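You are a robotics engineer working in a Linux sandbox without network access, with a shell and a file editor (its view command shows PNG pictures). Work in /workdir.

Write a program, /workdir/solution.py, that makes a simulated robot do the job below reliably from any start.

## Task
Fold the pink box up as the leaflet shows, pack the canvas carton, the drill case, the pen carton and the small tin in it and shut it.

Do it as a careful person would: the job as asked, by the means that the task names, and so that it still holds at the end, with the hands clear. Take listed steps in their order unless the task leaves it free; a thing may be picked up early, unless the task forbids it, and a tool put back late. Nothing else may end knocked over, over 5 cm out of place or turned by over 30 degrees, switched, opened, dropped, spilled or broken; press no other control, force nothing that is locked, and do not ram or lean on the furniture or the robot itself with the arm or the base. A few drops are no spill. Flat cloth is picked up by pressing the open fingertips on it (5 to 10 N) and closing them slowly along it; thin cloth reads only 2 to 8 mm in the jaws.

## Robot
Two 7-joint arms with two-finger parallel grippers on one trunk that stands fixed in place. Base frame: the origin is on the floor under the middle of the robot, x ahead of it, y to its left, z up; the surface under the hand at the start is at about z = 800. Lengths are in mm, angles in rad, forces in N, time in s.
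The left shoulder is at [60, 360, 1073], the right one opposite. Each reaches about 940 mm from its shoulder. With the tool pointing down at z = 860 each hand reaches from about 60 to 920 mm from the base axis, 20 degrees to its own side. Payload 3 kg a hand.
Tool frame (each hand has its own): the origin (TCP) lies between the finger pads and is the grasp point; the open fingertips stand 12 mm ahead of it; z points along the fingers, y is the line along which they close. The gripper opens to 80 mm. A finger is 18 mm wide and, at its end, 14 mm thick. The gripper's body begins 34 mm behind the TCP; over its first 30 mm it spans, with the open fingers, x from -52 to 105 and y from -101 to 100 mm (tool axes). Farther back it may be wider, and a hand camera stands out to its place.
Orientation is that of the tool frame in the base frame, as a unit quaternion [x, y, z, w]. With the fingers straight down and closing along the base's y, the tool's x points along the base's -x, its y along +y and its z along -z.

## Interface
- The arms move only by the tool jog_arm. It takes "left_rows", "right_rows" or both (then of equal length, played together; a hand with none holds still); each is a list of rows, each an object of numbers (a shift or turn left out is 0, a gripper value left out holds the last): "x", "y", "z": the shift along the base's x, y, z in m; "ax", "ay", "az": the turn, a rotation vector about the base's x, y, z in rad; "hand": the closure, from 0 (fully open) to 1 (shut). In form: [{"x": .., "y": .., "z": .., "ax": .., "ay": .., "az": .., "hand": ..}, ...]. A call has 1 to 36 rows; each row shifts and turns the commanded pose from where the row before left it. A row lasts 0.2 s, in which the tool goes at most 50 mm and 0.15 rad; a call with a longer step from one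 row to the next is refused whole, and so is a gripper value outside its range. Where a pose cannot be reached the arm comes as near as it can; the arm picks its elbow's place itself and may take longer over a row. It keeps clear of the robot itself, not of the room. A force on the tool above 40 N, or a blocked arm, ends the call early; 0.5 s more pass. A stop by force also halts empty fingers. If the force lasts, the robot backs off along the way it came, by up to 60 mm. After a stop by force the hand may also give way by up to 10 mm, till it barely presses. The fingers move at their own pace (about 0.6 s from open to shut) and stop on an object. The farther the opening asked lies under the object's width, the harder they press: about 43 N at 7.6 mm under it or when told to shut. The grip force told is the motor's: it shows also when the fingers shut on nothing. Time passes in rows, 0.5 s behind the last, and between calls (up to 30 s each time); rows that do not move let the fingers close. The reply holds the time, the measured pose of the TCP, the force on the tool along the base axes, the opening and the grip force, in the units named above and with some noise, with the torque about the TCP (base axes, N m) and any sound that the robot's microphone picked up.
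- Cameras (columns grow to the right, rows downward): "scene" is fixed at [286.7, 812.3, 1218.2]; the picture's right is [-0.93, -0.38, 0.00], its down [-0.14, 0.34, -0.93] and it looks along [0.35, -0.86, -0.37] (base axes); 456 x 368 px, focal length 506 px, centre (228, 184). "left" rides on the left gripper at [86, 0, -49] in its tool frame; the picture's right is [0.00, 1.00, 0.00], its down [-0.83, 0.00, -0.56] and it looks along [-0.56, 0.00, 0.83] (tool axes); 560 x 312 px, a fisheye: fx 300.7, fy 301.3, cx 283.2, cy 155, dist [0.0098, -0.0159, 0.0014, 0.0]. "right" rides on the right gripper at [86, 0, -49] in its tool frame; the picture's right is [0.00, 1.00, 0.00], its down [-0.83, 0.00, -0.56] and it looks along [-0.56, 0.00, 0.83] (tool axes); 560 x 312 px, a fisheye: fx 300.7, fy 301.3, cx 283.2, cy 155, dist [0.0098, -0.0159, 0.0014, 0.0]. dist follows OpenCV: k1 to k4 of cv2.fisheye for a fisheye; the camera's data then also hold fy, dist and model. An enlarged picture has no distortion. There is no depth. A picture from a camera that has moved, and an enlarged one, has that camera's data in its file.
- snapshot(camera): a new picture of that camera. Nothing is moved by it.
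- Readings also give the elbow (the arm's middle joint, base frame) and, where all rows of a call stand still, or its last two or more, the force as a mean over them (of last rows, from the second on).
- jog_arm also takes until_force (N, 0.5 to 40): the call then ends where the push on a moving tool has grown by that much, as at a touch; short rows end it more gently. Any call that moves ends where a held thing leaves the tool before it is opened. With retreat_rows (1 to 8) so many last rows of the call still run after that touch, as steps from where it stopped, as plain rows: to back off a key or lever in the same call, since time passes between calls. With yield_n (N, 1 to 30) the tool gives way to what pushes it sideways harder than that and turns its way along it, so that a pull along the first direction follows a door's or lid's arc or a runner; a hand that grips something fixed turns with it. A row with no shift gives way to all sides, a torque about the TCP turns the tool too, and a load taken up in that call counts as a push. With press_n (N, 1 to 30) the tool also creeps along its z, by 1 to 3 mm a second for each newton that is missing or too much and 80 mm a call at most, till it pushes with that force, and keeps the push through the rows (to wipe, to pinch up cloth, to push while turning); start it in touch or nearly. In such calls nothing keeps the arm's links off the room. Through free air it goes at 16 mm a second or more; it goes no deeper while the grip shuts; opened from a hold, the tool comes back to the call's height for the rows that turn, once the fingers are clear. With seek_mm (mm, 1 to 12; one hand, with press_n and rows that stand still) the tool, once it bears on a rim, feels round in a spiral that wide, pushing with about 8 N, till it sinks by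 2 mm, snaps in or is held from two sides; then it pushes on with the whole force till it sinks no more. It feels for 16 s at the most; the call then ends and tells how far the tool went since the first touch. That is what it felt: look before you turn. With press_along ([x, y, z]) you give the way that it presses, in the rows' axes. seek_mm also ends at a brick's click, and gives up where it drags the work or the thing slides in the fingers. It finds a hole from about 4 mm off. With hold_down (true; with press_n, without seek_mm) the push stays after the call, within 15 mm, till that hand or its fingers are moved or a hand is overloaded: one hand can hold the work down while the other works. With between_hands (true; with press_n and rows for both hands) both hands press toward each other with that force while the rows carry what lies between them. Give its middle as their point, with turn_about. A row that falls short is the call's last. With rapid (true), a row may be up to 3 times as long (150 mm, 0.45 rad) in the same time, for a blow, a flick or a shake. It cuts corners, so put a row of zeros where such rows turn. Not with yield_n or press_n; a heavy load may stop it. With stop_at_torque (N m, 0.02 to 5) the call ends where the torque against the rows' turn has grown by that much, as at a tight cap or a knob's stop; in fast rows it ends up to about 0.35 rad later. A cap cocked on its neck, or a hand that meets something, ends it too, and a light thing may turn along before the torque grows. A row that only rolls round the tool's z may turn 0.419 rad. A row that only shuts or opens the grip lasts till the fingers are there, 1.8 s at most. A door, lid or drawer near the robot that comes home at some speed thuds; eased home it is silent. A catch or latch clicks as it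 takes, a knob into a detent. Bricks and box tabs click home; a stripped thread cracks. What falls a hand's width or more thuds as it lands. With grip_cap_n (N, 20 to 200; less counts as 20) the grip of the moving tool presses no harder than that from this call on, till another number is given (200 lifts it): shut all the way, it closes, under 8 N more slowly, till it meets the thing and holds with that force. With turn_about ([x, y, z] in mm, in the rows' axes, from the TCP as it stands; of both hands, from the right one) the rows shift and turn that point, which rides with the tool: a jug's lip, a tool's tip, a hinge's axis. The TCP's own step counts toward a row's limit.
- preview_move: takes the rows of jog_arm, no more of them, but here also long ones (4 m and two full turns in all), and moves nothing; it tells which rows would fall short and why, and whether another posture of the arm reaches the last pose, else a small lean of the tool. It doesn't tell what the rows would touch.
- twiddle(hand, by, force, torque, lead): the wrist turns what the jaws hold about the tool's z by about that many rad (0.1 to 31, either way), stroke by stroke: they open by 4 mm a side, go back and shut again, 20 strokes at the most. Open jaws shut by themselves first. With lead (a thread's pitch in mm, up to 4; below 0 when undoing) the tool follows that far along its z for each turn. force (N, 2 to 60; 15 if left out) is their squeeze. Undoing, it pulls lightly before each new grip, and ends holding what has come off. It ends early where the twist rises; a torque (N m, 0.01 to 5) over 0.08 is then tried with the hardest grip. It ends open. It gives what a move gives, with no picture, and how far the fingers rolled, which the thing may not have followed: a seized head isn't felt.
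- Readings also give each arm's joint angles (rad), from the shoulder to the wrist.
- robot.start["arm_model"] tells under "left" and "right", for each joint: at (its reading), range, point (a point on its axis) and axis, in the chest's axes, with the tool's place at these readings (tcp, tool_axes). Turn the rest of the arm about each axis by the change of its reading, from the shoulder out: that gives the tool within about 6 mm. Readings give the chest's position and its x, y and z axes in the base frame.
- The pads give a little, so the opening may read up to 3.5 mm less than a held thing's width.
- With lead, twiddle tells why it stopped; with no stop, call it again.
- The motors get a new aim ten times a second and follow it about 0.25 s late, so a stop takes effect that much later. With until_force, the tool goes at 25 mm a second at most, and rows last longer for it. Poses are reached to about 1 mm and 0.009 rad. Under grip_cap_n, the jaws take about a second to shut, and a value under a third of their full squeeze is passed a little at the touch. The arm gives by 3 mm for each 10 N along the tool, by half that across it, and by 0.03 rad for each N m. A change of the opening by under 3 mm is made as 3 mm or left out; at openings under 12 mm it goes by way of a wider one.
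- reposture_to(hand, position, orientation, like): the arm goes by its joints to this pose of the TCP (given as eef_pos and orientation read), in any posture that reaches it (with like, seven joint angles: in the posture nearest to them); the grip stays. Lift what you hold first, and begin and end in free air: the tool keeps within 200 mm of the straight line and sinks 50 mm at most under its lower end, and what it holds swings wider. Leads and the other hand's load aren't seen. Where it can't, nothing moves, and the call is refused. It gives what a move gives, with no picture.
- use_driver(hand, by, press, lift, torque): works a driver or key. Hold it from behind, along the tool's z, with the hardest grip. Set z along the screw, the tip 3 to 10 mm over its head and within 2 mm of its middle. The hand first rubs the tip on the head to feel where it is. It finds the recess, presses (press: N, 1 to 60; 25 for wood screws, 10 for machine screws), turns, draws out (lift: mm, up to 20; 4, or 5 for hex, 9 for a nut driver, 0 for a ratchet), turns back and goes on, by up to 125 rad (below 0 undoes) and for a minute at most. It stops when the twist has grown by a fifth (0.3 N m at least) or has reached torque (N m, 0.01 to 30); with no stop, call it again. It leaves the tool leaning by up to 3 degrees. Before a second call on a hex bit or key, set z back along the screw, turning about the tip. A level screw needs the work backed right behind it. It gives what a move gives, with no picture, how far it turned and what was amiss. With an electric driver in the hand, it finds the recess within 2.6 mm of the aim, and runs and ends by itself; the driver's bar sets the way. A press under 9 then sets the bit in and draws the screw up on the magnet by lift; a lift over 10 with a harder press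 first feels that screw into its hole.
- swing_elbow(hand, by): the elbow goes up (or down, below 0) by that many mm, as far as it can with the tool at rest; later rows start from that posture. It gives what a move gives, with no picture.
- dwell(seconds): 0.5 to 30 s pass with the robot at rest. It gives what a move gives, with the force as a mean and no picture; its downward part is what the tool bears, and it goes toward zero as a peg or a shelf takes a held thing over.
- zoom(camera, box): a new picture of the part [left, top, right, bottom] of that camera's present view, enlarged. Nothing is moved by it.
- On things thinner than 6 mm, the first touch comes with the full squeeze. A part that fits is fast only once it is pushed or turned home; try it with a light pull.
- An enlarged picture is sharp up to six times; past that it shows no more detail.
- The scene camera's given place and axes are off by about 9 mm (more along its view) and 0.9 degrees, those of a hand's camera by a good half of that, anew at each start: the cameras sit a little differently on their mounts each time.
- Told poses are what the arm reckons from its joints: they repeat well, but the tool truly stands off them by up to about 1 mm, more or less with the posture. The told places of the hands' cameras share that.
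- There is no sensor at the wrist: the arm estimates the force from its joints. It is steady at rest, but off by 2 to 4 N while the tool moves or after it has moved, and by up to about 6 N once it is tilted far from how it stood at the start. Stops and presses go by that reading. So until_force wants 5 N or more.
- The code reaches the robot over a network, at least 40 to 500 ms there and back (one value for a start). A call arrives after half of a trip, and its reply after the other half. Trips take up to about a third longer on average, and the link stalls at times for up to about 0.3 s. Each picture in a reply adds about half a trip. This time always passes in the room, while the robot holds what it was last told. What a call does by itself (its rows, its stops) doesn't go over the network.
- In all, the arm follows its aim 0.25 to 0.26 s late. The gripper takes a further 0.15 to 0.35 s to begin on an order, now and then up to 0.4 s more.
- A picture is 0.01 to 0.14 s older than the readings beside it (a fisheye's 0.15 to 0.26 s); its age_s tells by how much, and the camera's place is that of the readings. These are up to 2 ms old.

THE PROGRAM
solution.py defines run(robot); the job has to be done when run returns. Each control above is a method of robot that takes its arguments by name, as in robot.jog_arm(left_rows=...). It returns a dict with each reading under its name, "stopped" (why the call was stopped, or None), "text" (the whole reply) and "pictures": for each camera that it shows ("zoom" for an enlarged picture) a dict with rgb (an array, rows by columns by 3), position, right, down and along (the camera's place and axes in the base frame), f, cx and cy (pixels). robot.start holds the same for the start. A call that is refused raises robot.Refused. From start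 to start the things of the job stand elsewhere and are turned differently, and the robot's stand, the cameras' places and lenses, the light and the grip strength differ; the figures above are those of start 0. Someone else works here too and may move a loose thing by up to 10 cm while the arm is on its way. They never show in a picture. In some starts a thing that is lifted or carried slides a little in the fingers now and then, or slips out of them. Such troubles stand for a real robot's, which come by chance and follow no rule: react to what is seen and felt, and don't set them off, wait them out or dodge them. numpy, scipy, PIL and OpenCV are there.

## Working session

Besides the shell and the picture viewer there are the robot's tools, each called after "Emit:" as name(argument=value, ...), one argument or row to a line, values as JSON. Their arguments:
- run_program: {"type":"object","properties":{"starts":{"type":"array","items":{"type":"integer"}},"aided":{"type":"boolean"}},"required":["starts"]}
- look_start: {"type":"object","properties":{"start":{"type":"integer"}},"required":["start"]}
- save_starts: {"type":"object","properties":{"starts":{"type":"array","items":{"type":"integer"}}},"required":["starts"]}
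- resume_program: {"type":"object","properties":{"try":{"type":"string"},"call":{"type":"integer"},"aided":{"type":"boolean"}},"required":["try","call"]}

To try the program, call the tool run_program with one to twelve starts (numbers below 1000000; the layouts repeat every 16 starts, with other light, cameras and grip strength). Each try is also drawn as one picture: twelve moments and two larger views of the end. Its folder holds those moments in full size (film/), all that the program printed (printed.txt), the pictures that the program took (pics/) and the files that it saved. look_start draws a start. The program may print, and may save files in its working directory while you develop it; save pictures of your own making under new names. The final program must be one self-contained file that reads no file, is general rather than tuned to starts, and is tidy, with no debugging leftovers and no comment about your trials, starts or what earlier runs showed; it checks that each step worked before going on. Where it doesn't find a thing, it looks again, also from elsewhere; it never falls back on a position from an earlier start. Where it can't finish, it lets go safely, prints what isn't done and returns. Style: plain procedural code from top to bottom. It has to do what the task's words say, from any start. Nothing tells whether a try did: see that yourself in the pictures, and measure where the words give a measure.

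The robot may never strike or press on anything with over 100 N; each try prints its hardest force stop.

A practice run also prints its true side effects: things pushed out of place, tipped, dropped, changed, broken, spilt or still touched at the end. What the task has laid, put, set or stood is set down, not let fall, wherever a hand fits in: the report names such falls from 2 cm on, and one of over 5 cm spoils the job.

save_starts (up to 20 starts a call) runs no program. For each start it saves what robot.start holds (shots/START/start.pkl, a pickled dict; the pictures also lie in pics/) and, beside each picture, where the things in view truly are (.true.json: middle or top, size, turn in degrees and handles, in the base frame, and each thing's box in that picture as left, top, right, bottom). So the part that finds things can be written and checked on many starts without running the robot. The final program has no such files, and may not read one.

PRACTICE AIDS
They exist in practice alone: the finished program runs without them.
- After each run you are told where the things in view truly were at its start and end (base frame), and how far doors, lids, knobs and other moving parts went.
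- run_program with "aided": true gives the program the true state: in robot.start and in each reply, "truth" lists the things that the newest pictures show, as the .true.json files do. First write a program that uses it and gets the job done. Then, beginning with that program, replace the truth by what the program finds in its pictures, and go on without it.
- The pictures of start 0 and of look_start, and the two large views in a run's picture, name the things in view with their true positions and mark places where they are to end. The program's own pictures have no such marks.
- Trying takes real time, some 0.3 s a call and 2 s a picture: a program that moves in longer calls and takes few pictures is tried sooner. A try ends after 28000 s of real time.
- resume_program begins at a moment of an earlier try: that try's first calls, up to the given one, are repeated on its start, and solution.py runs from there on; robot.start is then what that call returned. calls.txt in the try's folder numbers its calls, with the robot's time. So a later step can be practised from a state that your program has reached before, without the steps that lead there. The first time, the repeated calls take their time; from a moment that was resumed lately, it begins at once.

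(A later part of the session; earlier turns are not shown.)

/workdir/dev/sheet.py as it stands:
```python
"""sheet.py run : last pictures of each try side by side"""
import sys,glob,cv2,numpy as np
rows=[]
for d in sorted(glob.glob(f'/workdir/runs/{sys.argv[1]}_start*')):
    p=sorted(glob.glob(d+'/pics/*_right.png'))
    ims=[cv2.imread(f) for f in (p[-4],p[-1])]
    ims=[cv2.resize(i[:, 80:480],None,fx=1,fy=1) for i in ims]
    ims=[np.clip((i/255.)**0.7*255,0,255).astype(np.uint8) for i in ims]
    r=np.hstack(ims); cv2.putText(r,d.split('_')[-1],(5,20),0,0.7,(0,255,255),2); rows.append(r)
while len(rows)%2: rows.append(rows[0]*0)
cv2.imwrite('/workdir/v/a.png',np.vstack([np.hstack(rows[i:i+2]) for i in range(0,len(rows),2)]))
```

View /workdir/v/a.png

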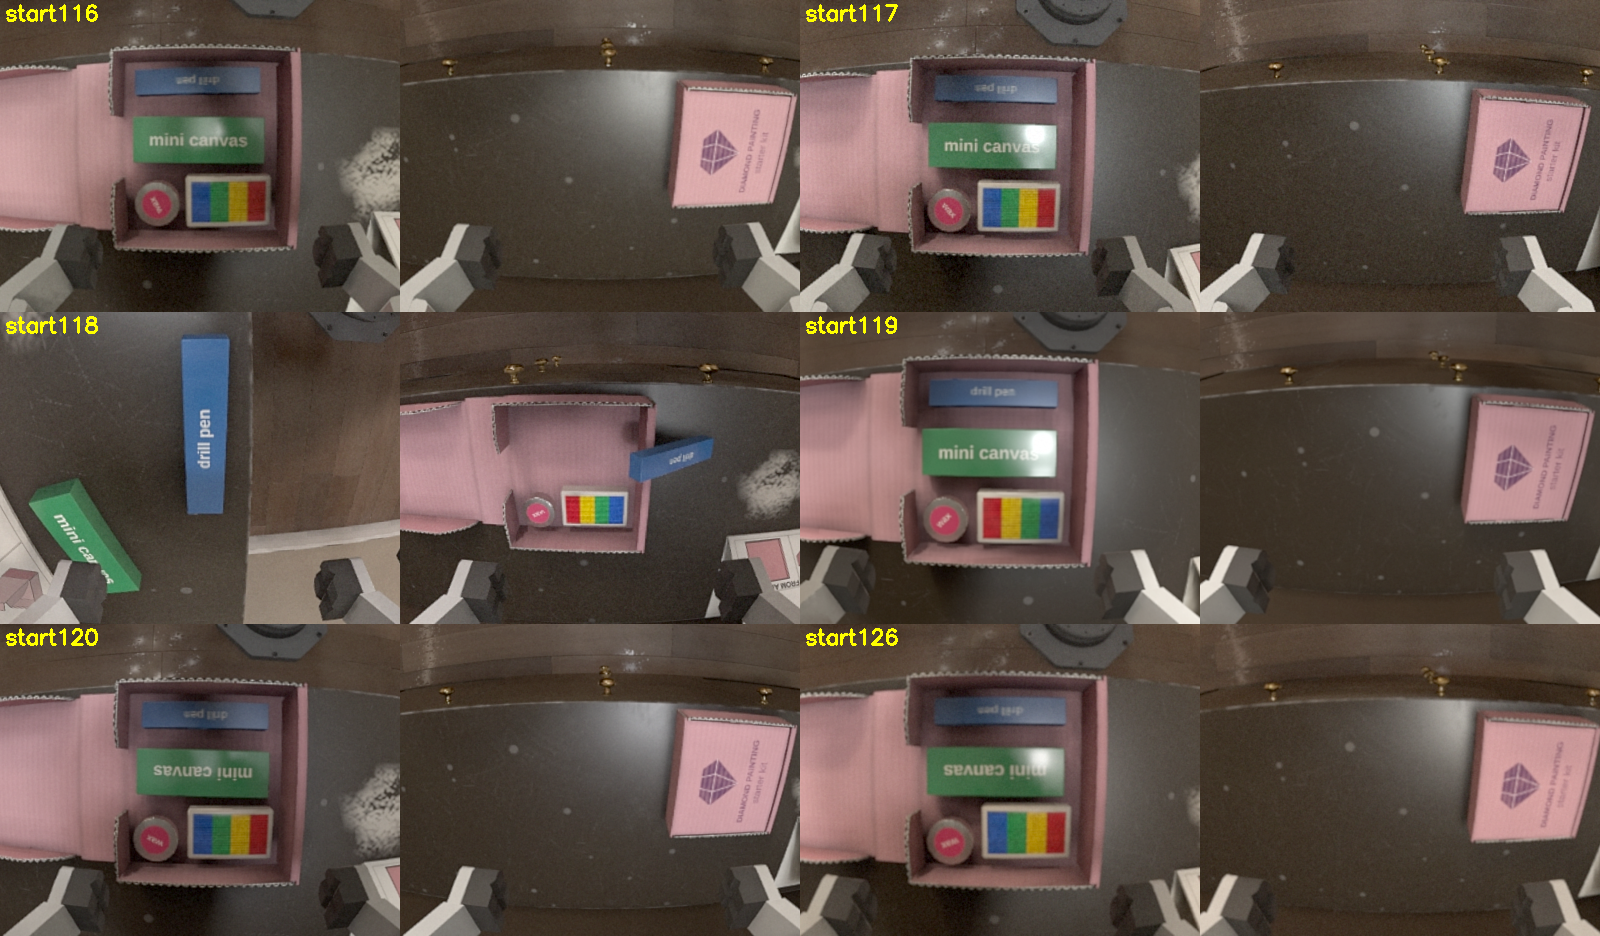

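Emit:
run_program(
  starts=[118,121,122,123,124,125],
)

```text
start 118: the program ran to its end; ended at 723 s after 432 calls; force stops 0; side effects: none; picture: runs/085_start118/film.png
truly, at the start (base frame, mm): pink box middle [691.0, -343.0, 801.0], turned -169.0 degrees; canvas carton middle [623.0, 249.0, 810.0], turned 102.0 degrees; pink box inside top [691.0, -345.0, 803.0], turned -169.0 degrees; drill case middle [591.0, -86.0, 810.0], turned -158.0 degrees; pen carton middle [511.0, 146.0, 809.0], turned -94.0 degrees; small tin middle [607.0, 16.0, 809.0], turned -122.0 degrees; pink box right side middle [575.0, -365.0, 801.0], turned to 0.0 degrees (shut 90.0, open 0.0); pink box right front ear middle [554.0, -255.0, 801.0], turned to -0.0 degrees (shut 90.0, open 0.0); leaflet middle [794.0, 147.0, 933.0], turned -90.0 degrees; pink box right back ear middle [596.0, -476.0, 801.0], turned to 0.0 degrees (shut 90.0, open 0.0); pink box front wall middle [670.0, -232.0, 801.0], turned to -0.0 degrees (shut 90.0, open 0.0); pink box wall top middle [664.0, -203.0, 801.0], turned to -0.0 degrees (shut 90.0, open 0.0); pink box inner wall middle [658.0, -174.0, 801.0], turned to -0.0 degrees (shut 90.0, open 0.0); pink box back wall middle [712.0, -455.0, 801.0], turned to -0.0 degrees (shut 90.0, open 0.0); pink box right lid wing middle [627.0, -584.0, 801.0], turned to 0.0 degrees (shut 90.0, open 0.0); pink box left side middle [807.0, -321.0, 801.0], turned to 0.0 degrees (shut 90.0, open 0.0)
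truly, at the end (base frame, mm): canvas carton middle [577.0, -295.0, 813.0], turned -91.0 degrees; pink box right back ear middle [523.0, -370.0, 828.0], turned to 89.5 degrees (shut 90.0, open 0.0); pink box back wall middle [585.0, -376.0, 828.0], turned to 87.7 degrees (shut 90.0, open 0.0); pink box right lid wing middle [500.0, -290.0, 833.0], turned to 91.4 degrees (shut 90.0, open 0.0); pink box lid middle [587.0, -295.0, 854.0], turned to 92.6 degrees (shut 90.0, open 0.0); pink box right side middle [495.0, -286.0, 828.0], turned to 89.9 degrees (shut 90.0, open 0.0); pink box left back ear middle [648.0, -373.0, 828.0], turned to 89.5 degrees (shut 90.0, open 0.0); pink box left lid wing middle [673.0, -294.0, 833.0], turned to 91.0 degrees (shut 90.0, open 0.0); pink box wall top middle [589.0, -205.0, 854.0], turned to 90.9 degrees (shut 90.0, open 0.0); pink box left side middle [679.0, -290.0, 828.0], turned to 89.3 degrees (shut 90.0, open 0.0); pink box lid flap middle [588.0, -213.0, 832.0], turned to 87.1 degrees (shut 90.0, open 0.0); pink box inner wall middle [589.0, -209.0, 828.0], turned to 88.3 degrees (shut 90.0, open 0.0); pink box front wall middle [589.0, -201.0, 828.0], turned to 89.5 degrees (shut 90.0, open 0.0)
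truly, parts that move: pink box right side turns from 90 (shut) to 0 (open) degrees: 0 at the start, 0 to 128.5 on the way, 89.9 at the end; pink box right front ear turns from 90 (shut) to 0 (open) degrees: -0 at the start, -0 to 171.4 on the way, 89.6 at the end; pink box right back ear turns from 90 (shut) to 0 (open) degrees: 0 at the start, 0 to 172 on the way, 89.5 at the end; pink box front wall turns from 90 (shut) to 0 (open) degrees: -0 at the start, -0.3 to 90.5 on the way, 89.5 at the end; pink box wall top turns from 90 (shut) to 0 (open) degrees: -0 at the start, -0.2 to 98.2 on the way, 90.9 at the end; pink box inner wall turns from 90 (shut) to 0 (open) degrees: -0 at the start, -0.1 to 108.8 on the way, 88.3 at the end; pink box back wall turns from 90 (shut) to 0 (open) degrees: -0 at the start, -1.8 to 90.5 on the way, 87.7 at the end; pink box right lid wing turns from 90 (shut) to 0 (open) degrees: 0 at the start, 0 to 172 on the way, 91.4 at the end
The box is folded, packed and shut.

start 121: the program ran to its end; ended at 788 s after 441 calls; force stops 0; side effects: none; picture: runs/085_start121/film.png
truly, at the start (base frame, mm): pink box middle [748.0, -290.0, 801.0], turned 164.0 degrees; canvas carton middle [675.0, 334.0, 810.0], turned 64.0 degrees; pink box inside top [748.0, -292.0, 803.0], turned 164.0 degrees; drill case middle [607.0, 35.0, 810.0], turned -55.0 degrees; pen carton middle [671.0, 164.0, 809.0], turned -59.0 degrees; small tin middle [649.0, -76.0, 809.0], turned 2.0 degrees; leaflet middle [844.0, 140.0, 933.0], turned -90.0 degrees; pink box right side middle [635.0, -257.0, 801.0], turned to 0.0 degrees (shut 90.0, open 0.0); pink box right back ear middle [604.0, -365.0, 801.0], turned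 to 0.0 degrees (shut 90.0, open 0.0); pink box right front ear middle [666.0, -149.0, 801.0], turned to -0.0 degrees (shut 90.0, open 0.0); pink box right lid wing middle [582.0, -476.0, 801.0], turned to 0.0 degrees (shut 90.0, open 0.0); pink box back wall middle [717.0, -399.0, 801.0], turned to -0.0 degrees (shut 90.0, open 0.0); pink box front wall middle [780.0, -181.0, 801.0], turned to -0.0 degrees (shut 90.0, open 0.0); pink box wall top middle [788.0, -153.0, 801.0], turned to -0.0 degrees (shut 90.0, open 0.0); pink box inner wall middle [796.0, -125.0, 801.0], turned to -0.0 degrees (shut 90.0, open 0.0); pink box lid middle [687.0, -503.0, 801.0], turned to 0.0 degrees (shut 90.0, open 0.0)
truly, at the end (base frame, mm): canvas carton middle [627.0, -273.0, 813.0], turned 90.0 degrees; pink box back wall middle [635.0, -353.0, 828.0], turned to 87.6 degrees (shut 90.0, open 0.0); pink box right lid wing middle [549.0, -268.0, 835.0], turned to 92.1 degrees (shut 90.0, open 0.0); pink box right side middle [544.0, -265.0, 828.0], turned to 89.8 degrees (shut 90.0, open 0.0); pink box lid middle [635.0, -272.0, 855.0], turned to 92.0 degrees (shut 90.0, open 0.0); pink box wall top middle [636.0, -182.0, 854.0], turned to 91.2 degrees (shut 90.0, open 0.0); pink box left side middle [727.0, -266.0, 828.0], turned to 89.3 degrees (shut 90.0, open 0.0)
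truly, parts that move: pink box right side turns from 90 (shut) to 0 (open) degrees: 0 at the start, 0 to 129.4 on the way, 89.8 at the end; pink box right back ear turns from 90 (shut) to 0 (open) degrees: 0 at the start, 0 to 172 on the way, 89.5 at the end; pink box right front ear turns from 90 (shut) to 0 (open) degrees: -0 at the start, -0 to 172 on the way, 89.6 at the end; pink box right lid wing turns from 90 (shut) to 0 (open) degrees: 0 at the start, 0 to 172 on the way, 92.1 at the end; pink box back wall turns from 90 (shut) to 0 (open) degrees: -0 at the start, -1.3 to 90.5 on the way, 87.6 at the end; pink box front wall turns from 90 (shut) to 0 (open) degrees: -0 at the start, -0.4 to 90.6 on the way, 89.5 at the end; pink box wall top turns from 90 (shut) to 0 (open) degrees: -0 at the start, -0.4 to 98.9 on the way, 91.2 at the end; pink box inner wall turns from 90 (shut) to 0 (open) degrees: -0 at the start, -0.2 to 111 on the way, 88.1 at the end
The box is folded, packed and shut.

start 122: the program ran to its end; ended at 790 s after 433 calls; force stops 0; side effects: none; picture: runs/085_start122/film.png
truly, at the start (base frame, mm): pink box middle [669.0, -291.0, 801.0], turned 174.0 degrees; canvas carton middle [577.0, 303.0, 810.0], turned -166.0 degrees; pink box inside top [669.0, -293.0, 803.0], turned 174.0 degrees; drill case middle [604.0, -19.0, 810.0], turned 5.0 degrees; pen carton middle [578.0, 126.0, 809.0], turned -68.0 degrees; small tin middle [508.0, -63.0, 809.0], turned -57.0 degrees; leaflet middle [776.0, 133.0, 933.0], turned -89.0 degrees; pink box right back ear middle [541.0, -392.0, 801.0], turned to 0.0 degrees (shut 90.0, open 0.0); pink box right side middle [551.0, -280.0, 801.0], turned to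 0.0 degrees (shut 90.0, open 0.0); pink box back wall middle [658.0, -404.0, 801.0], turned to -0.0 degrees (shut 90.0, open 0.0); pink box right lid wing middle [540.0, -504.0, 801.0], turned to 0.0 degrees (shut 90.0, open 0.0); pink box right front ear middle [562.0, -168.0, 801.0], turned to -0.0 degrees (shut 90.0, open 0.0); pink box lid middle [648.0, -511.0, 801.0], turned to 0.0 degrees (shut 90.0, open 0.0); pink box front wall middle [680.0, -178.0, 801.0], turned to -0.0 degrees (shut 90.0, open 0.0); pink box left back ear middle [775.0, -414.0, 801.0], turned to 0.0 degrees (shut 90.0, open 0.0); pink box left side middle [786.0, -302.0, 801.0], turned to 0.0 degrees (shut 90.0, open 0.0)
truly, at the end (base frame, mm): canvas carton middle [572.0, -269.0, 813.0], turned -91.0 degrees; pink box back wall middle [581.0, -352.0, 828.0], turned to 87.6 degrees (shut 90.0, open 0.0); pink box right lid wing middle [496.0, -266.0, 835.0], turned to 92.3 degrees (shut 90.0, open 0.0); pink box lid middle [582.0, -272.0, 855.0], turned to 91.8 degrees (shut 90.0, open 0.0); pink box right side middle [491.0, -263.0, 828.0], turned to 89.9 degrees (shut 90.0, open 0.0); pink box left side middle [674.0, -267.0, 828.0], turned to 89.3 degrees (shut 90.0, open 0.0); pink box wall top middle [584.0, -181.0, 854.0], turned to 91.2 degrees (shut 90.0, open 0.0); pink box lid flap middle [584.0, -190.0, 834.0], turned to 87.9 degrees (shut 90.0, open 0.0); pink box inner wall middle [584.0, -185.0, 828.0], turned to 88.0 degrees (shut 90.0, open 0.0); pink box front wall middle [584.0, -178.0, 828.0], turned to 89.5 degrees (shut 90.0, open 0.0)
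truly, parts that move: pink box right back ear turns from 90 (shut) to 0 (open) degrees: 0 at the start, 0 to 172 on the way, 89.5 at the end; pink box right side turns from 90 (shut) to 0 (open) degrees: 0 at the start, 0 to 129.1 on the way, 89.9 at the end; pink box back wall turns from 90 (shut) to 0 (open) degrees: -0 at the start, -1.9 to 90.5 on the way, 87.6 at the end; pink box right lid wing turns from 90 (shut) to 0 (open) degrees: 0 at the start, 0 to 172 on the way, 92.3 at the end; pink box right front ear turns from 90 (shut) to 0 (open) degrees: -0 at the start, -0 to 171.7 on the way, 89.6 at the end; pink box lid turns from 90 (shut) to 0 (open) degrees: 0 at the start, -3.8 to 91.8 on the way, 91.8 at the end; pink box front wall turns from 90 (shut) to 0 (open) degrees: -0 at the start, -0.3 to 90.6 on the way, 89.5 at the end; pink box left back ear turns from 90 (shut) to 0 (open) degrees: 0 at the start, 0 to 172 on the way, 89.4 at the end
pack the canvas carton: the fingers have missed the canvas carton
The box is folded, packed and shut.

start 123: the program ran to its end; ended at 721 s after 391 calls; force stops 0; side effects: none; picture: runs/085_start123/film.png
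truly, at the start (base frame, mm): pink box middle [735.0, -335.0, 801.0], turned 171.0 degrees; canvas carton middle [545.0, 248.0, 810.0], turned 107.0 degrees; pink box inside top [734.0, -337.0, 803.0], turned 171.0 degrees; drill case middle [601.0, -94.0, 810.0], turned -124.0 degrees; pen carton middle [607.0, 36.0, 809.0], turned -5.0 degrees; small tin middle [617.0, 119.0, 809.0], turned -156.0 degrees; leaflet middle [788.0, 117.0, 933.0], turned -90.0 degrees; pink box right side middle [618.0, -317.0, 801.0], turned to 0.0 degrees (shut 90.0, open 0.0); pink box right front ear middle [635.0, -206.0, 801.0], turned to -0.0 degrees (shut 90.0, open 0.0); pink box right back ear middle [601.0, -429.0, 801.0], turned to 0.0 degrees (shut 90.0, open 0.0); pink box front wall middle [752.0, -223.0, 801.0], turned to -0.0 degrees (shut 90.0, open 0.0); pink box right lid wing middle [594.0, -541.0, 801.0], turned to 0.0 degrees (shut 90.0, open 0.0); pink box wall top middle [756.0, -194.0, 801.0], turned to -0.0 degrees (shut 90.0, open 0.0); pink box back wall middle [717.0, -447.0, 801.0], turned to -0.0 degrees (shut 90.0, open 0.0); pink box inner wall middle [761.0, -165.0, 801.0], turned to -0.0 degrees (shut 90.0, open 0.0)
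truly, at the end (base frame, mm): pink box middle [584.0, -303.0, 801.0], turned 180.0 degrees; canvas carton middle [577.0, -310.0, 813.0], turned 90.0 degrees; pink box inside top [584.0, -305.0, 803.0], turned 180.0 degrees; drill case middle [639.0, -281.0, 813.0], turned -90.0 degrees; pen carton middle [518.0, -310.0, 812.0], turned 90.0 degrees; small tin middle [643.0, -355.0, 812.0], turned -81.0 degrees; pink box right back ear middle [522.0, -386.0, 828.0], turned to 89.5 degrees (shut 90.0, open 0.0); pink box back wall middle [584.0, -391.0, 828.0], turned to 88.0 degrees (shut 90.0, open 0.0); pink box right lid wing middle [498.0, -306.0, 834.0], turned to 92.2 degrees (shut 90.0, open 0.0); pink box lid middle [584.0, -310.0, 854.0], turned to 92.1 degrees (shut 90.0, open 0.0); pink box right side middle [493.0, -303.0, 828.0], turned to 89.9 degrees (shut 90.0, open 0.0); pink box left back ear middle [646.0, -387.0, 828.0], turned to 89.5 degrees (shut 90.0, open 0.0); pink box left lid wing middle [671.0, -307.0, 834.0], turned to 90.0 degrees (shut 90.0, open 0.0); pink box wall top middle [585.0, -220.0, 854.0], turned to 90.9 degrees (shut 90.0, open 0.0); pink box right front ear middle [523.0, -220.0, 828.0], turned to 89.6 degrees (shut 90.0, open 0.0); pink box left side middle [676.0, -304.0, 828.0], turned to 89.3 degrees (shut 90.0, open 0.0)
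truly, parts that move: pink box right side turns from 90 (shut) to 0 (open) degrees: 0 at the start, 0 to 128.8 on the way, 89.9 at the end; pink box right front ear turns from 90 (shut) to 0 (open) degrees: -0 at the start, -0 to 172 on the way, 89.6 at the end; pink box right back ear turns from 90 (shut) to 0 (open) degrees: 0 at the start, 0 to 171.9 on the way, 89.5 at the end; pink box front wall turns from 90 (shut) to 0 (open) degrees: -0 at the start, -0.3 to 90.6 on the way, 89.5 at the end; pink box right lid wing turns from 90 (shut) to 0 (open) degrees: 0 at the start, 0 to 172 on the way, 92.2 at the end; pink box wall top turns from 90 (shut) to 0 (open) degrees: -0 at the start, -0.4 to 99.1 on the way, 90.9 at the end; pink box back wall turns from 90 (shut) to 0 (open) degrees: -0 at the start, -1.2 to 90.5 on the way, 88 at the end; pink box inner wall turns from 90 (shut) to 0 (open) degrees: -0 at the start, -0.3 to 110.1 on the way, 88.4 at the end
The box is folded, packed and shut.

start 124: the program ran to its end; ended at 761 s after 413 calls; force stops 0; side effects: none; picture: runs/085_start124/film.png
truly, at the start (base frame, mm): pink box middle [722.0, -386.0, 801.0], turned 161.0 degrees; canvas carton middle [631.0, 98.0, 810.0], turned -94.0 degrees; pink box inside top [722.0, -388.0, 803.0], turned 161.0 degrees; drill case middle [602.0, -116.0, 810.0], turned 44.0 degrees; pen carton middle [546.0, 186.0, 809.0], turned 119.0 degrees; small tin middle [549.0, 16.0, 809.0], turned -154.0 degrees; leaflet middle [794.0, 40.0, 933.0], turned -90.0 degrees; pink box right back ear middle [574.0, -453.0, 801.0], turned to 0.0 degrees (shut 90.0, open 0.0); pink box right side middle [611.0, -347.0, 801.0], turned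 to 0.0 degrees (shut 90.0, open 0.0); pink box right lid wing middle [546.0, -563.0, 801.0], turned to 0.0 degrees (shut 90.0, open 0.0); pink box back wall middle [685.0, -493.0, 801.0], turned to -0.0 degrees (shut 90.0, open 0.0); pink box right front ear middle [648.0, -241.0, 801.0], turned to -0.0 degrees (shut 90.0, open 0.0); pink box lid middle [649.0, -595.0, 801.0], turned to 0.0 degrees (shut 90.0, open 0.0); pink box front wall middle [760.0, -279.0, 801.0], turned to -0.0 degrees (shut 90.0, open 0.0); pink box left back ear middle [796.0, -532.0, 801.0], turned to 0.0 degrees (shut 90.0, open 0.0); pink box wall top middle [770.0, -251.0, 801.0], turned to -0.0 degrees (shut 90.0, open 0.0)
truly, at the end (base frame, mm): pink box middle [582.0, -326.0, 801.0], turned 180.0 degrees; canvas carton middle [573.0, -334.0, 813.0], turned -90.0 degrees; pink box inside top [582.0, -328.0, 803.0], turned 180.0 degrees; drill case middle [634.0, -303.0, 813.0], turned 89.0 degrees; pen carton middle [515.0, -332.0, 812.0], turned -90.0 degrees; small tin middle [640.0, -381.0, 812.0], turned -99.0 degrees; pink box right back ear middle [519.0, -409.0, 828.0], turned to 89.5 degrees (shut 90.0, open 0.0); pink box back wall middle [581.0, -414.0, 828.0], turned to 87.5 degrees (shut 90.0, open 0.0); pink box right lid wing middle [495.0, -329.0, 835.0], turned to 91.6 degrees (shut 90.0, open 0.0); pink box lid middle [582.0, -334.0, 856.0], turned to 91.5 degrees (shut 90.0, open 0.0); pink box right side middle [490.0, -326.0, 828.0], turned to 89.9 degrees (shut 90.0, open 0.0); pink box left back ear middle [644.0, -410.0, 828.0], turned to 89.4 degrees (shut 90.0, open 0.0); pink box wall top middle [582.0, -243.0, 854.0], turned to 91.1 degrees (shut 90.0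, open 0.0); pink box left lid wing middle [669.0, -331.0, 835.0], turned to 90.3 degrees (shut 90.0, open 0.0); pink box right front ear middle [520.0, -243.0, 828.0], turned to 89.6 degrees (shut 90.0, open 0.0); pink box lid flap middle [582.0, -251.0, 835.0], turned to 88.1 degrees (shut 90.0, open 0.0)
truly, parts that move: pink box right back ear turns from 90 (shut) to 0 (open) degrees: 0 at the start, 0 to 172 on the way, 89.5 at the end; pink box right side turns from 90 (shut) to 0 (open) degrees: 0 at the start, 0 to 129.3 on the way, 89.9 at the end; pink box right lid wing turns from 90 (shut) to 0 (open) degrees: 0 at the start, 0 to 172 on the way, 91.6 at the end; pink box back wall turns from 90 (shut) to 0 (open) degrees: -0 at the start, -1 to 90.5 on the way, 87.5 at the end; pink box right front ear turns from 90 (shut) to 0 (open) degrees: -0 at the start, -0 to 171.9 on the way, 89.6 at the end; pink box lid turns from 90 (shut) to 0 (open) degrees: 0 at the start, -1.5 to 91.5 on the way, 91.5 at the end; pink box front wall turns from 90 (shut) to 0 (open) degrees: -0 at the start, -0.5 to 90.6 on the way, 89.5 at the end; pink box left back ear turns from 90 (shut) to 0 (open) degrees: 0 at the start, 0 to 172 on the way, 89.4 at the end
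The box is folded, packed and shut.

start 125: the program ran to its end; ended at 761 s after 431 calls; force stops 0; side effects: none; picture: runs/085_start125/film.png
truly, at the start (base frame, mm): pink box middle [660.0, -290.0, 801.0], turned -174.0 degrees; canvas carton middle [636.0, 262.0, 810.0], turned 89.0 degrees; pink box inside top [660.0, -291.0, 803.0], turned -174.0 degrees; drill case middle [639.0, -19.0, 810.0], turned -80.0 degrees; pen carton middle [564.0, 200.0, 809.0], turned 103.0 degrees; small tin middle [653.0, 150.0, 809.0], turned 172.0 degrees; pink box right side middle [542.0, -302.0, 801.0], turned to 0.0 degrees (shut 90.0, open 0.0); pink box right front ear middle [531.0, -190.0, 801.0], turned to -0.0 degrees (shut 90.0, open 0.0); pink box front wall middle [648.0, -177.0, 801.0], turned to -0.0 degrees (shut 90.0, open 0.0); pink box right back ear middle [554.0, -414.0, 801.0], turned to 0.0 degrees (shut 90.0, open 0.0); pink box wall top middle [645.0, -147.0, 801.0], turned to -0.0 degrees (shut 90.0, open 0.0); pink box inner wall middle [642.0, -118.0, 801.0], turned to -0.0 degrees (shut 90.0, open 0.0); pink box back wall middle [672.0, -402.0, 801.0], turned to -0.0 degrees (shut 90.0, open 0.0); leaflet middle [845.0, 136.0, 933.0], turned -88.0 degrees; pink box left side middle [777.0, -277.0, 801.0], turned to 0.0 degrees (shut 90.0, open 0.0); pink box left front ear middle [765.0, -165.0, 801.0], turned to -0.0 degrees (shut 90.0, open 0.0)
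truly, at the end (base frame, mm): pink box middle [635.0, -267.0, 801.0], turned 178.0 degrees; canvas carton middle [626.0, -274.0, 813.0], turned -92.0 degrees; pink box right back ear middle [570.0, -349.0, 828.0], turned to 89.5 degrees (shut 90.0, open 0.0); pink box back wall middle [632.0, -355.0, 828.0], turned to 87.6 degrees (shut 90.0, open 0.0); pink box right lid wing middle [548.0, -268.0, 835.0], turned to 91.6 degrees (shut 90.0, open 0.0); pink box right side middle [543.0, -265.0, 828.0], turned to 89.6 degrees (shut 90.0, open 0.0); pink box lid middle [634.0, -274.0, 856.0], turned to 91.7 degrees (shut 90.0, open 0.0); pink box left back ear middle [695.0, -353.0, 828.0], turned to 89.4 degrees (shut 90.0, open 0.0); pink box wall top middle [637.0, -184.0, 854.0], turned to 91.0 degrees (shut 90.0, open 0.0); pink box left side middle [726.0, -270.0, 828.0], turned to 89.3 degrees (shut 90.0, open 0.0)
truly, parts that move: pink box right side turns from 90 (shut) to 0 (open) degrees: 0 at the start, 0 to 128.9 on the way, 89.6 at the end; pink box right front ear turns from 90 (shut) to 0 (open) degrees: -0 at the start, -0 to 172 on the way, 89.6 at the end; pink box front wall turns from 90 (shut) to 0 (open) degrees: -0 at the start, -0.4 to 90.6 on the way, 89.5 at the end; pink box right back ear turns from 90 (shut) to 0 (open) degrees: 0 at the start, 0 to 172 on the way, 89.5 at the end; pink box wall top turns from 90 (shut) to 0 (open) degrees: -0 at the start, -0.5 to 99.1 on the way, 91 at the end; pink box inner wall turns from 90 (shut) to 0 (open) degrees: -0 at the start, -0.3 to 110 on the way, 88.3 at the end; pink box back wall turns from 90 (shut) to 0 (open) degrees: -0 at the start, -2 to 90.5 on the way, 87.6 at the end;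 pink box left side turns from 90 (shut) to 0 (open) degrees: 0 at the start, 0 to 128.7 on the way, 89.3 at the end
The box is folded, packed and shut.
```

```bash
cd /workdir && cmp solution.py dev/solution_final4.py && python dev/sheet.py 085 && cat runs/085_start122/printed.txt && ls runs/085_start122 && grep -n "" runs/085_start122/calls.txt | sed -n 330,400p | cut -c1-200
```

```text
pack the canvas carton: the fingers have missed the canvas carton
The box is folded, packed and shut.
calls.txt
film
film.png
pics
printed.txt
solution.py
330:330 591.5 s snapshot
331:331 593.2 s jog_arm
332:332 595.0 s jog_arm
333:333 596.7 s jog_arm
334:334 598.0 s jog_arm
335:335 605.5 s jog_arm
336:336 608.5 s jog_arm
337:337 609.8 s jog_arm
338:338 611.7 s jog_arm
339:339 613.0 s jog_arm
340:340 614.1 s jog_arm
341:341 615.2 s jog_arm
342:342 616.5 s jog_arm
343:343 618.1 s jog_arm
344:344 620.0 s jog_arm
345:345 621.3 s jog_arm
346:346 624.4 s jog_arm
347:347 624.6 s snapshot
348:348 628.1 s jog_arm
349:349 628.3 s snapshot
350:350 632.4 s jog_arm
351:351 635.5 s jog_arm
352:352 635.7 s snapshot
353:353 637.5 s jog_arm
354:354 639.2 s jog_arm
355:355 642.3 s jog_arm
356:356 643.6 s jog_arm
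357:357 645.1 s jog_arm
358:358 646.1 s jog_arm
359:359 647.2 s jog_arm
360:360 649.5 s jog_arm
361:361 651.9 s jog_arm
362:362 652.1 s snapshot
363:363 653.8 s jog_arm
364:364 654.0 s snapshot
365:365 655.8 s jog_arm
366:366 656.0 s snapshot
367:367 659.0 s jog_arm
368:368 659.2 s snapshot
369:369 663.3 s jog_arm
370:370 665.4 s jog_arm
371:371 665.6 s snapshot
372:372 667.3 s jog_arm
373:373 669.0 s jog_arm
374:374 670.7 s jog_arm
375:375 672.0 s jog_arm
376:376 676.3 s jog_arm
377:377 677.2 s jog_arm
378:378 679.1 s jog_arm
379:379 680.5 s jog_arm
380:380 682.0 s jog_arm
381:381 683.9 s jog_arm
382:382 687.2 s jog_arm
383:383 691.0 s jog_arm
384:384 691.1 s snapshot
385:385 693.4 s jog_arm
386:386 693.6 s snapshot
387:387 695.3 s jog_arm
388:388 697.0 s jog_arm
389:389 698.9 s jog_arm
390:390 700.2 s jog_arm
391:391 704.6 s jog_arm
392:392 707.7 s jog_arm
393:393 709.0 s jog_arm
394:394 710.9 s jog_arm
395:395 712.2 s jog_arm
396:396 713.5 s jog_arm
397:397 716.7 s jog_arm
398:398 716.9 s snapshot
399:399 718.3 s jog_arm
400:400 720.7 s jog_arm
```

View /workdir/v/a.png

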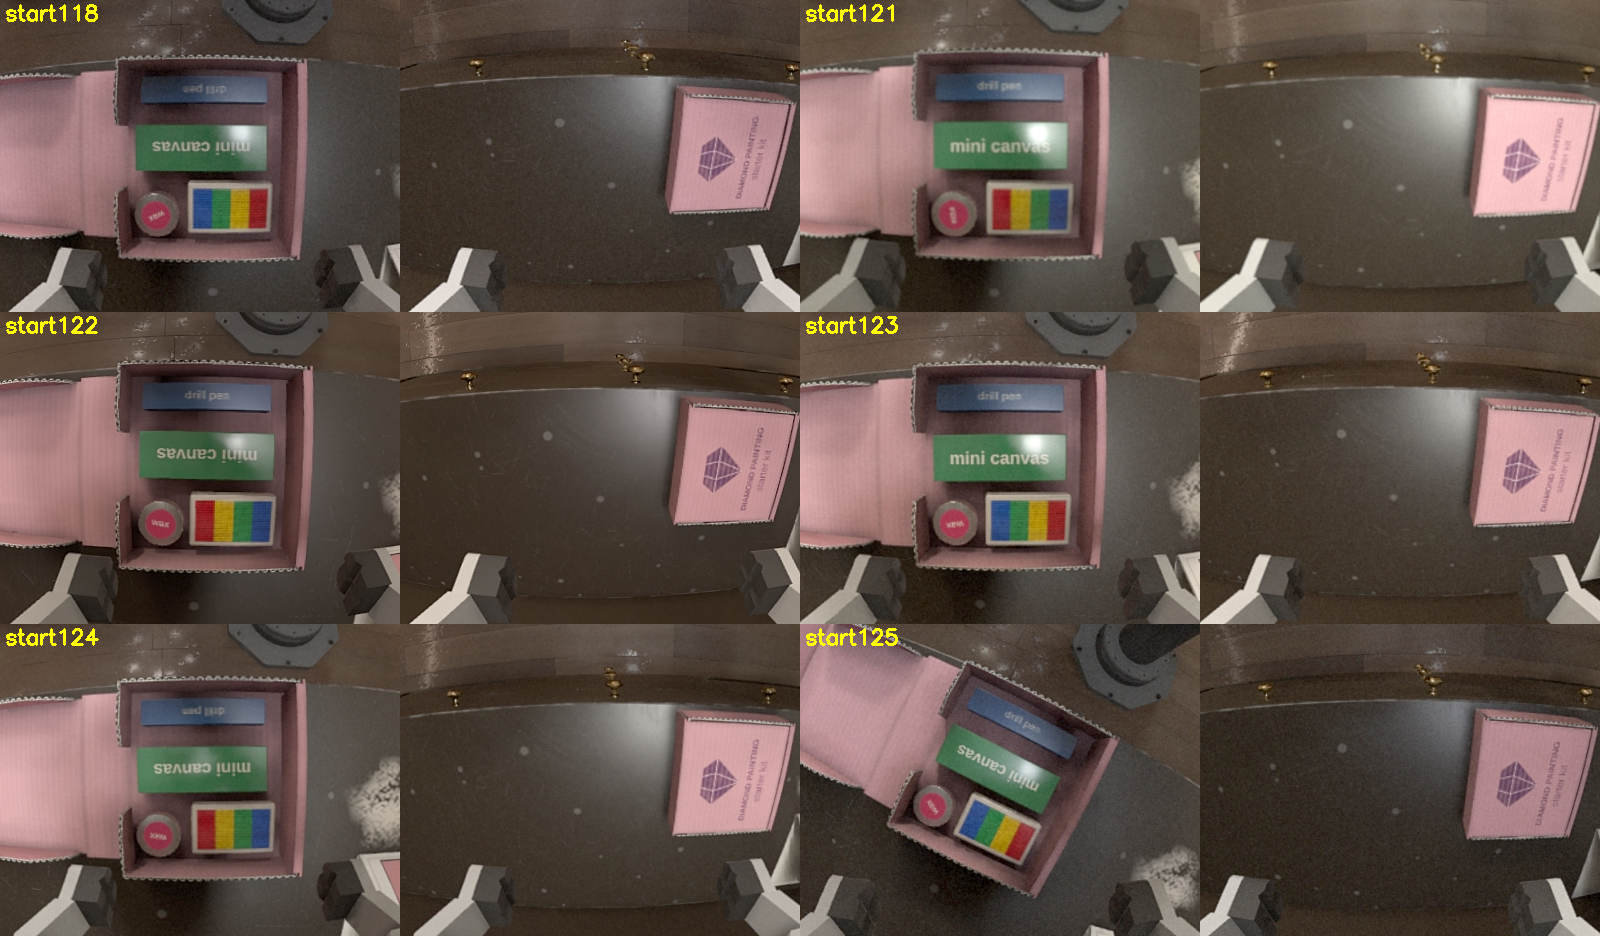

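```bash
cd /workdir && ls runs/085_start122/pics | grep png | tail -16 | tr '\n' ' '; echo; ls runs/085_start125/pics | grep png | tail -8 | tr '\n' ' '; cat dev/pics.py; python - <<'E'
import glob,cv2,numpy as np
p=sorted(glob.glob('/workdir/runs/085_start122/pics/*.png'))[-14:-5]
p+=sorted(glob.glob('/workdir/runs/085_start125/pics/*.png'))[-6:-3]
ims=[]
for f in p:
    i=cv2.imread(f); i=np.clip((i/255.)**0.75*255,0,255).astype(np.uint8); i=cv2.resize(i,(560,312))
    cv2.putText(i,f.split('/')[-3][-3:]+' '+f.split('/')[-1],(5,20),0,0.6,(0,255,255),2); ims.append(i)
cv2.imwrite('/workdir/v/a.png',np.vstack([np.hstack(ims[k:k+3]) for k in range(0,12,3)]))
E
```

```text
376_right.png 378_right.png 396_right.png 398_right.png 401_left.png 412_right.png 414_right.png 416_right.png 418_right.png 421_left.png 435_right.png 437_right.png 450_right.png 455_right.png 468_right.png 486_right.png 
415_left.png 430_right.png 432_right.png 445_right.png 447_right.png 451_right.png 464_right.png 482_right.png """pics.py rundir lo hi : contact sheet of the program's pictures"""
import glob,cv2,numpy as np,sys
p=[f for f in sorted(glob.glob(f'/workdir/runs/{sys.argv[1]}*/pics/*.png')) if int(sys.argv[2])<=int(f.split('/')[-1][:3])<=int(sys.argv[3])]
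ims=[]
for f in p:
    i=cv2.imread(f); i=np.clip((i/255.)**0.7*255,0,255).astype(np.uint8)
    i=i[:,80:480].copy() if i.shape[:2]==(312,560) else cv2.resize(i,(400,312))
    cv2.putText(i,f.split('/')[-1][:-4],(5,20),0,0.6,(0,255,255),2); ims.append(i)
while len(ims)%4: ims.append(ims[0]*0)
cv2.imwrite('/workdir/v/a.png',np.vstack([np.hstack(ims[i:i+4]) for i in range(0,len(ims),4)]))
```

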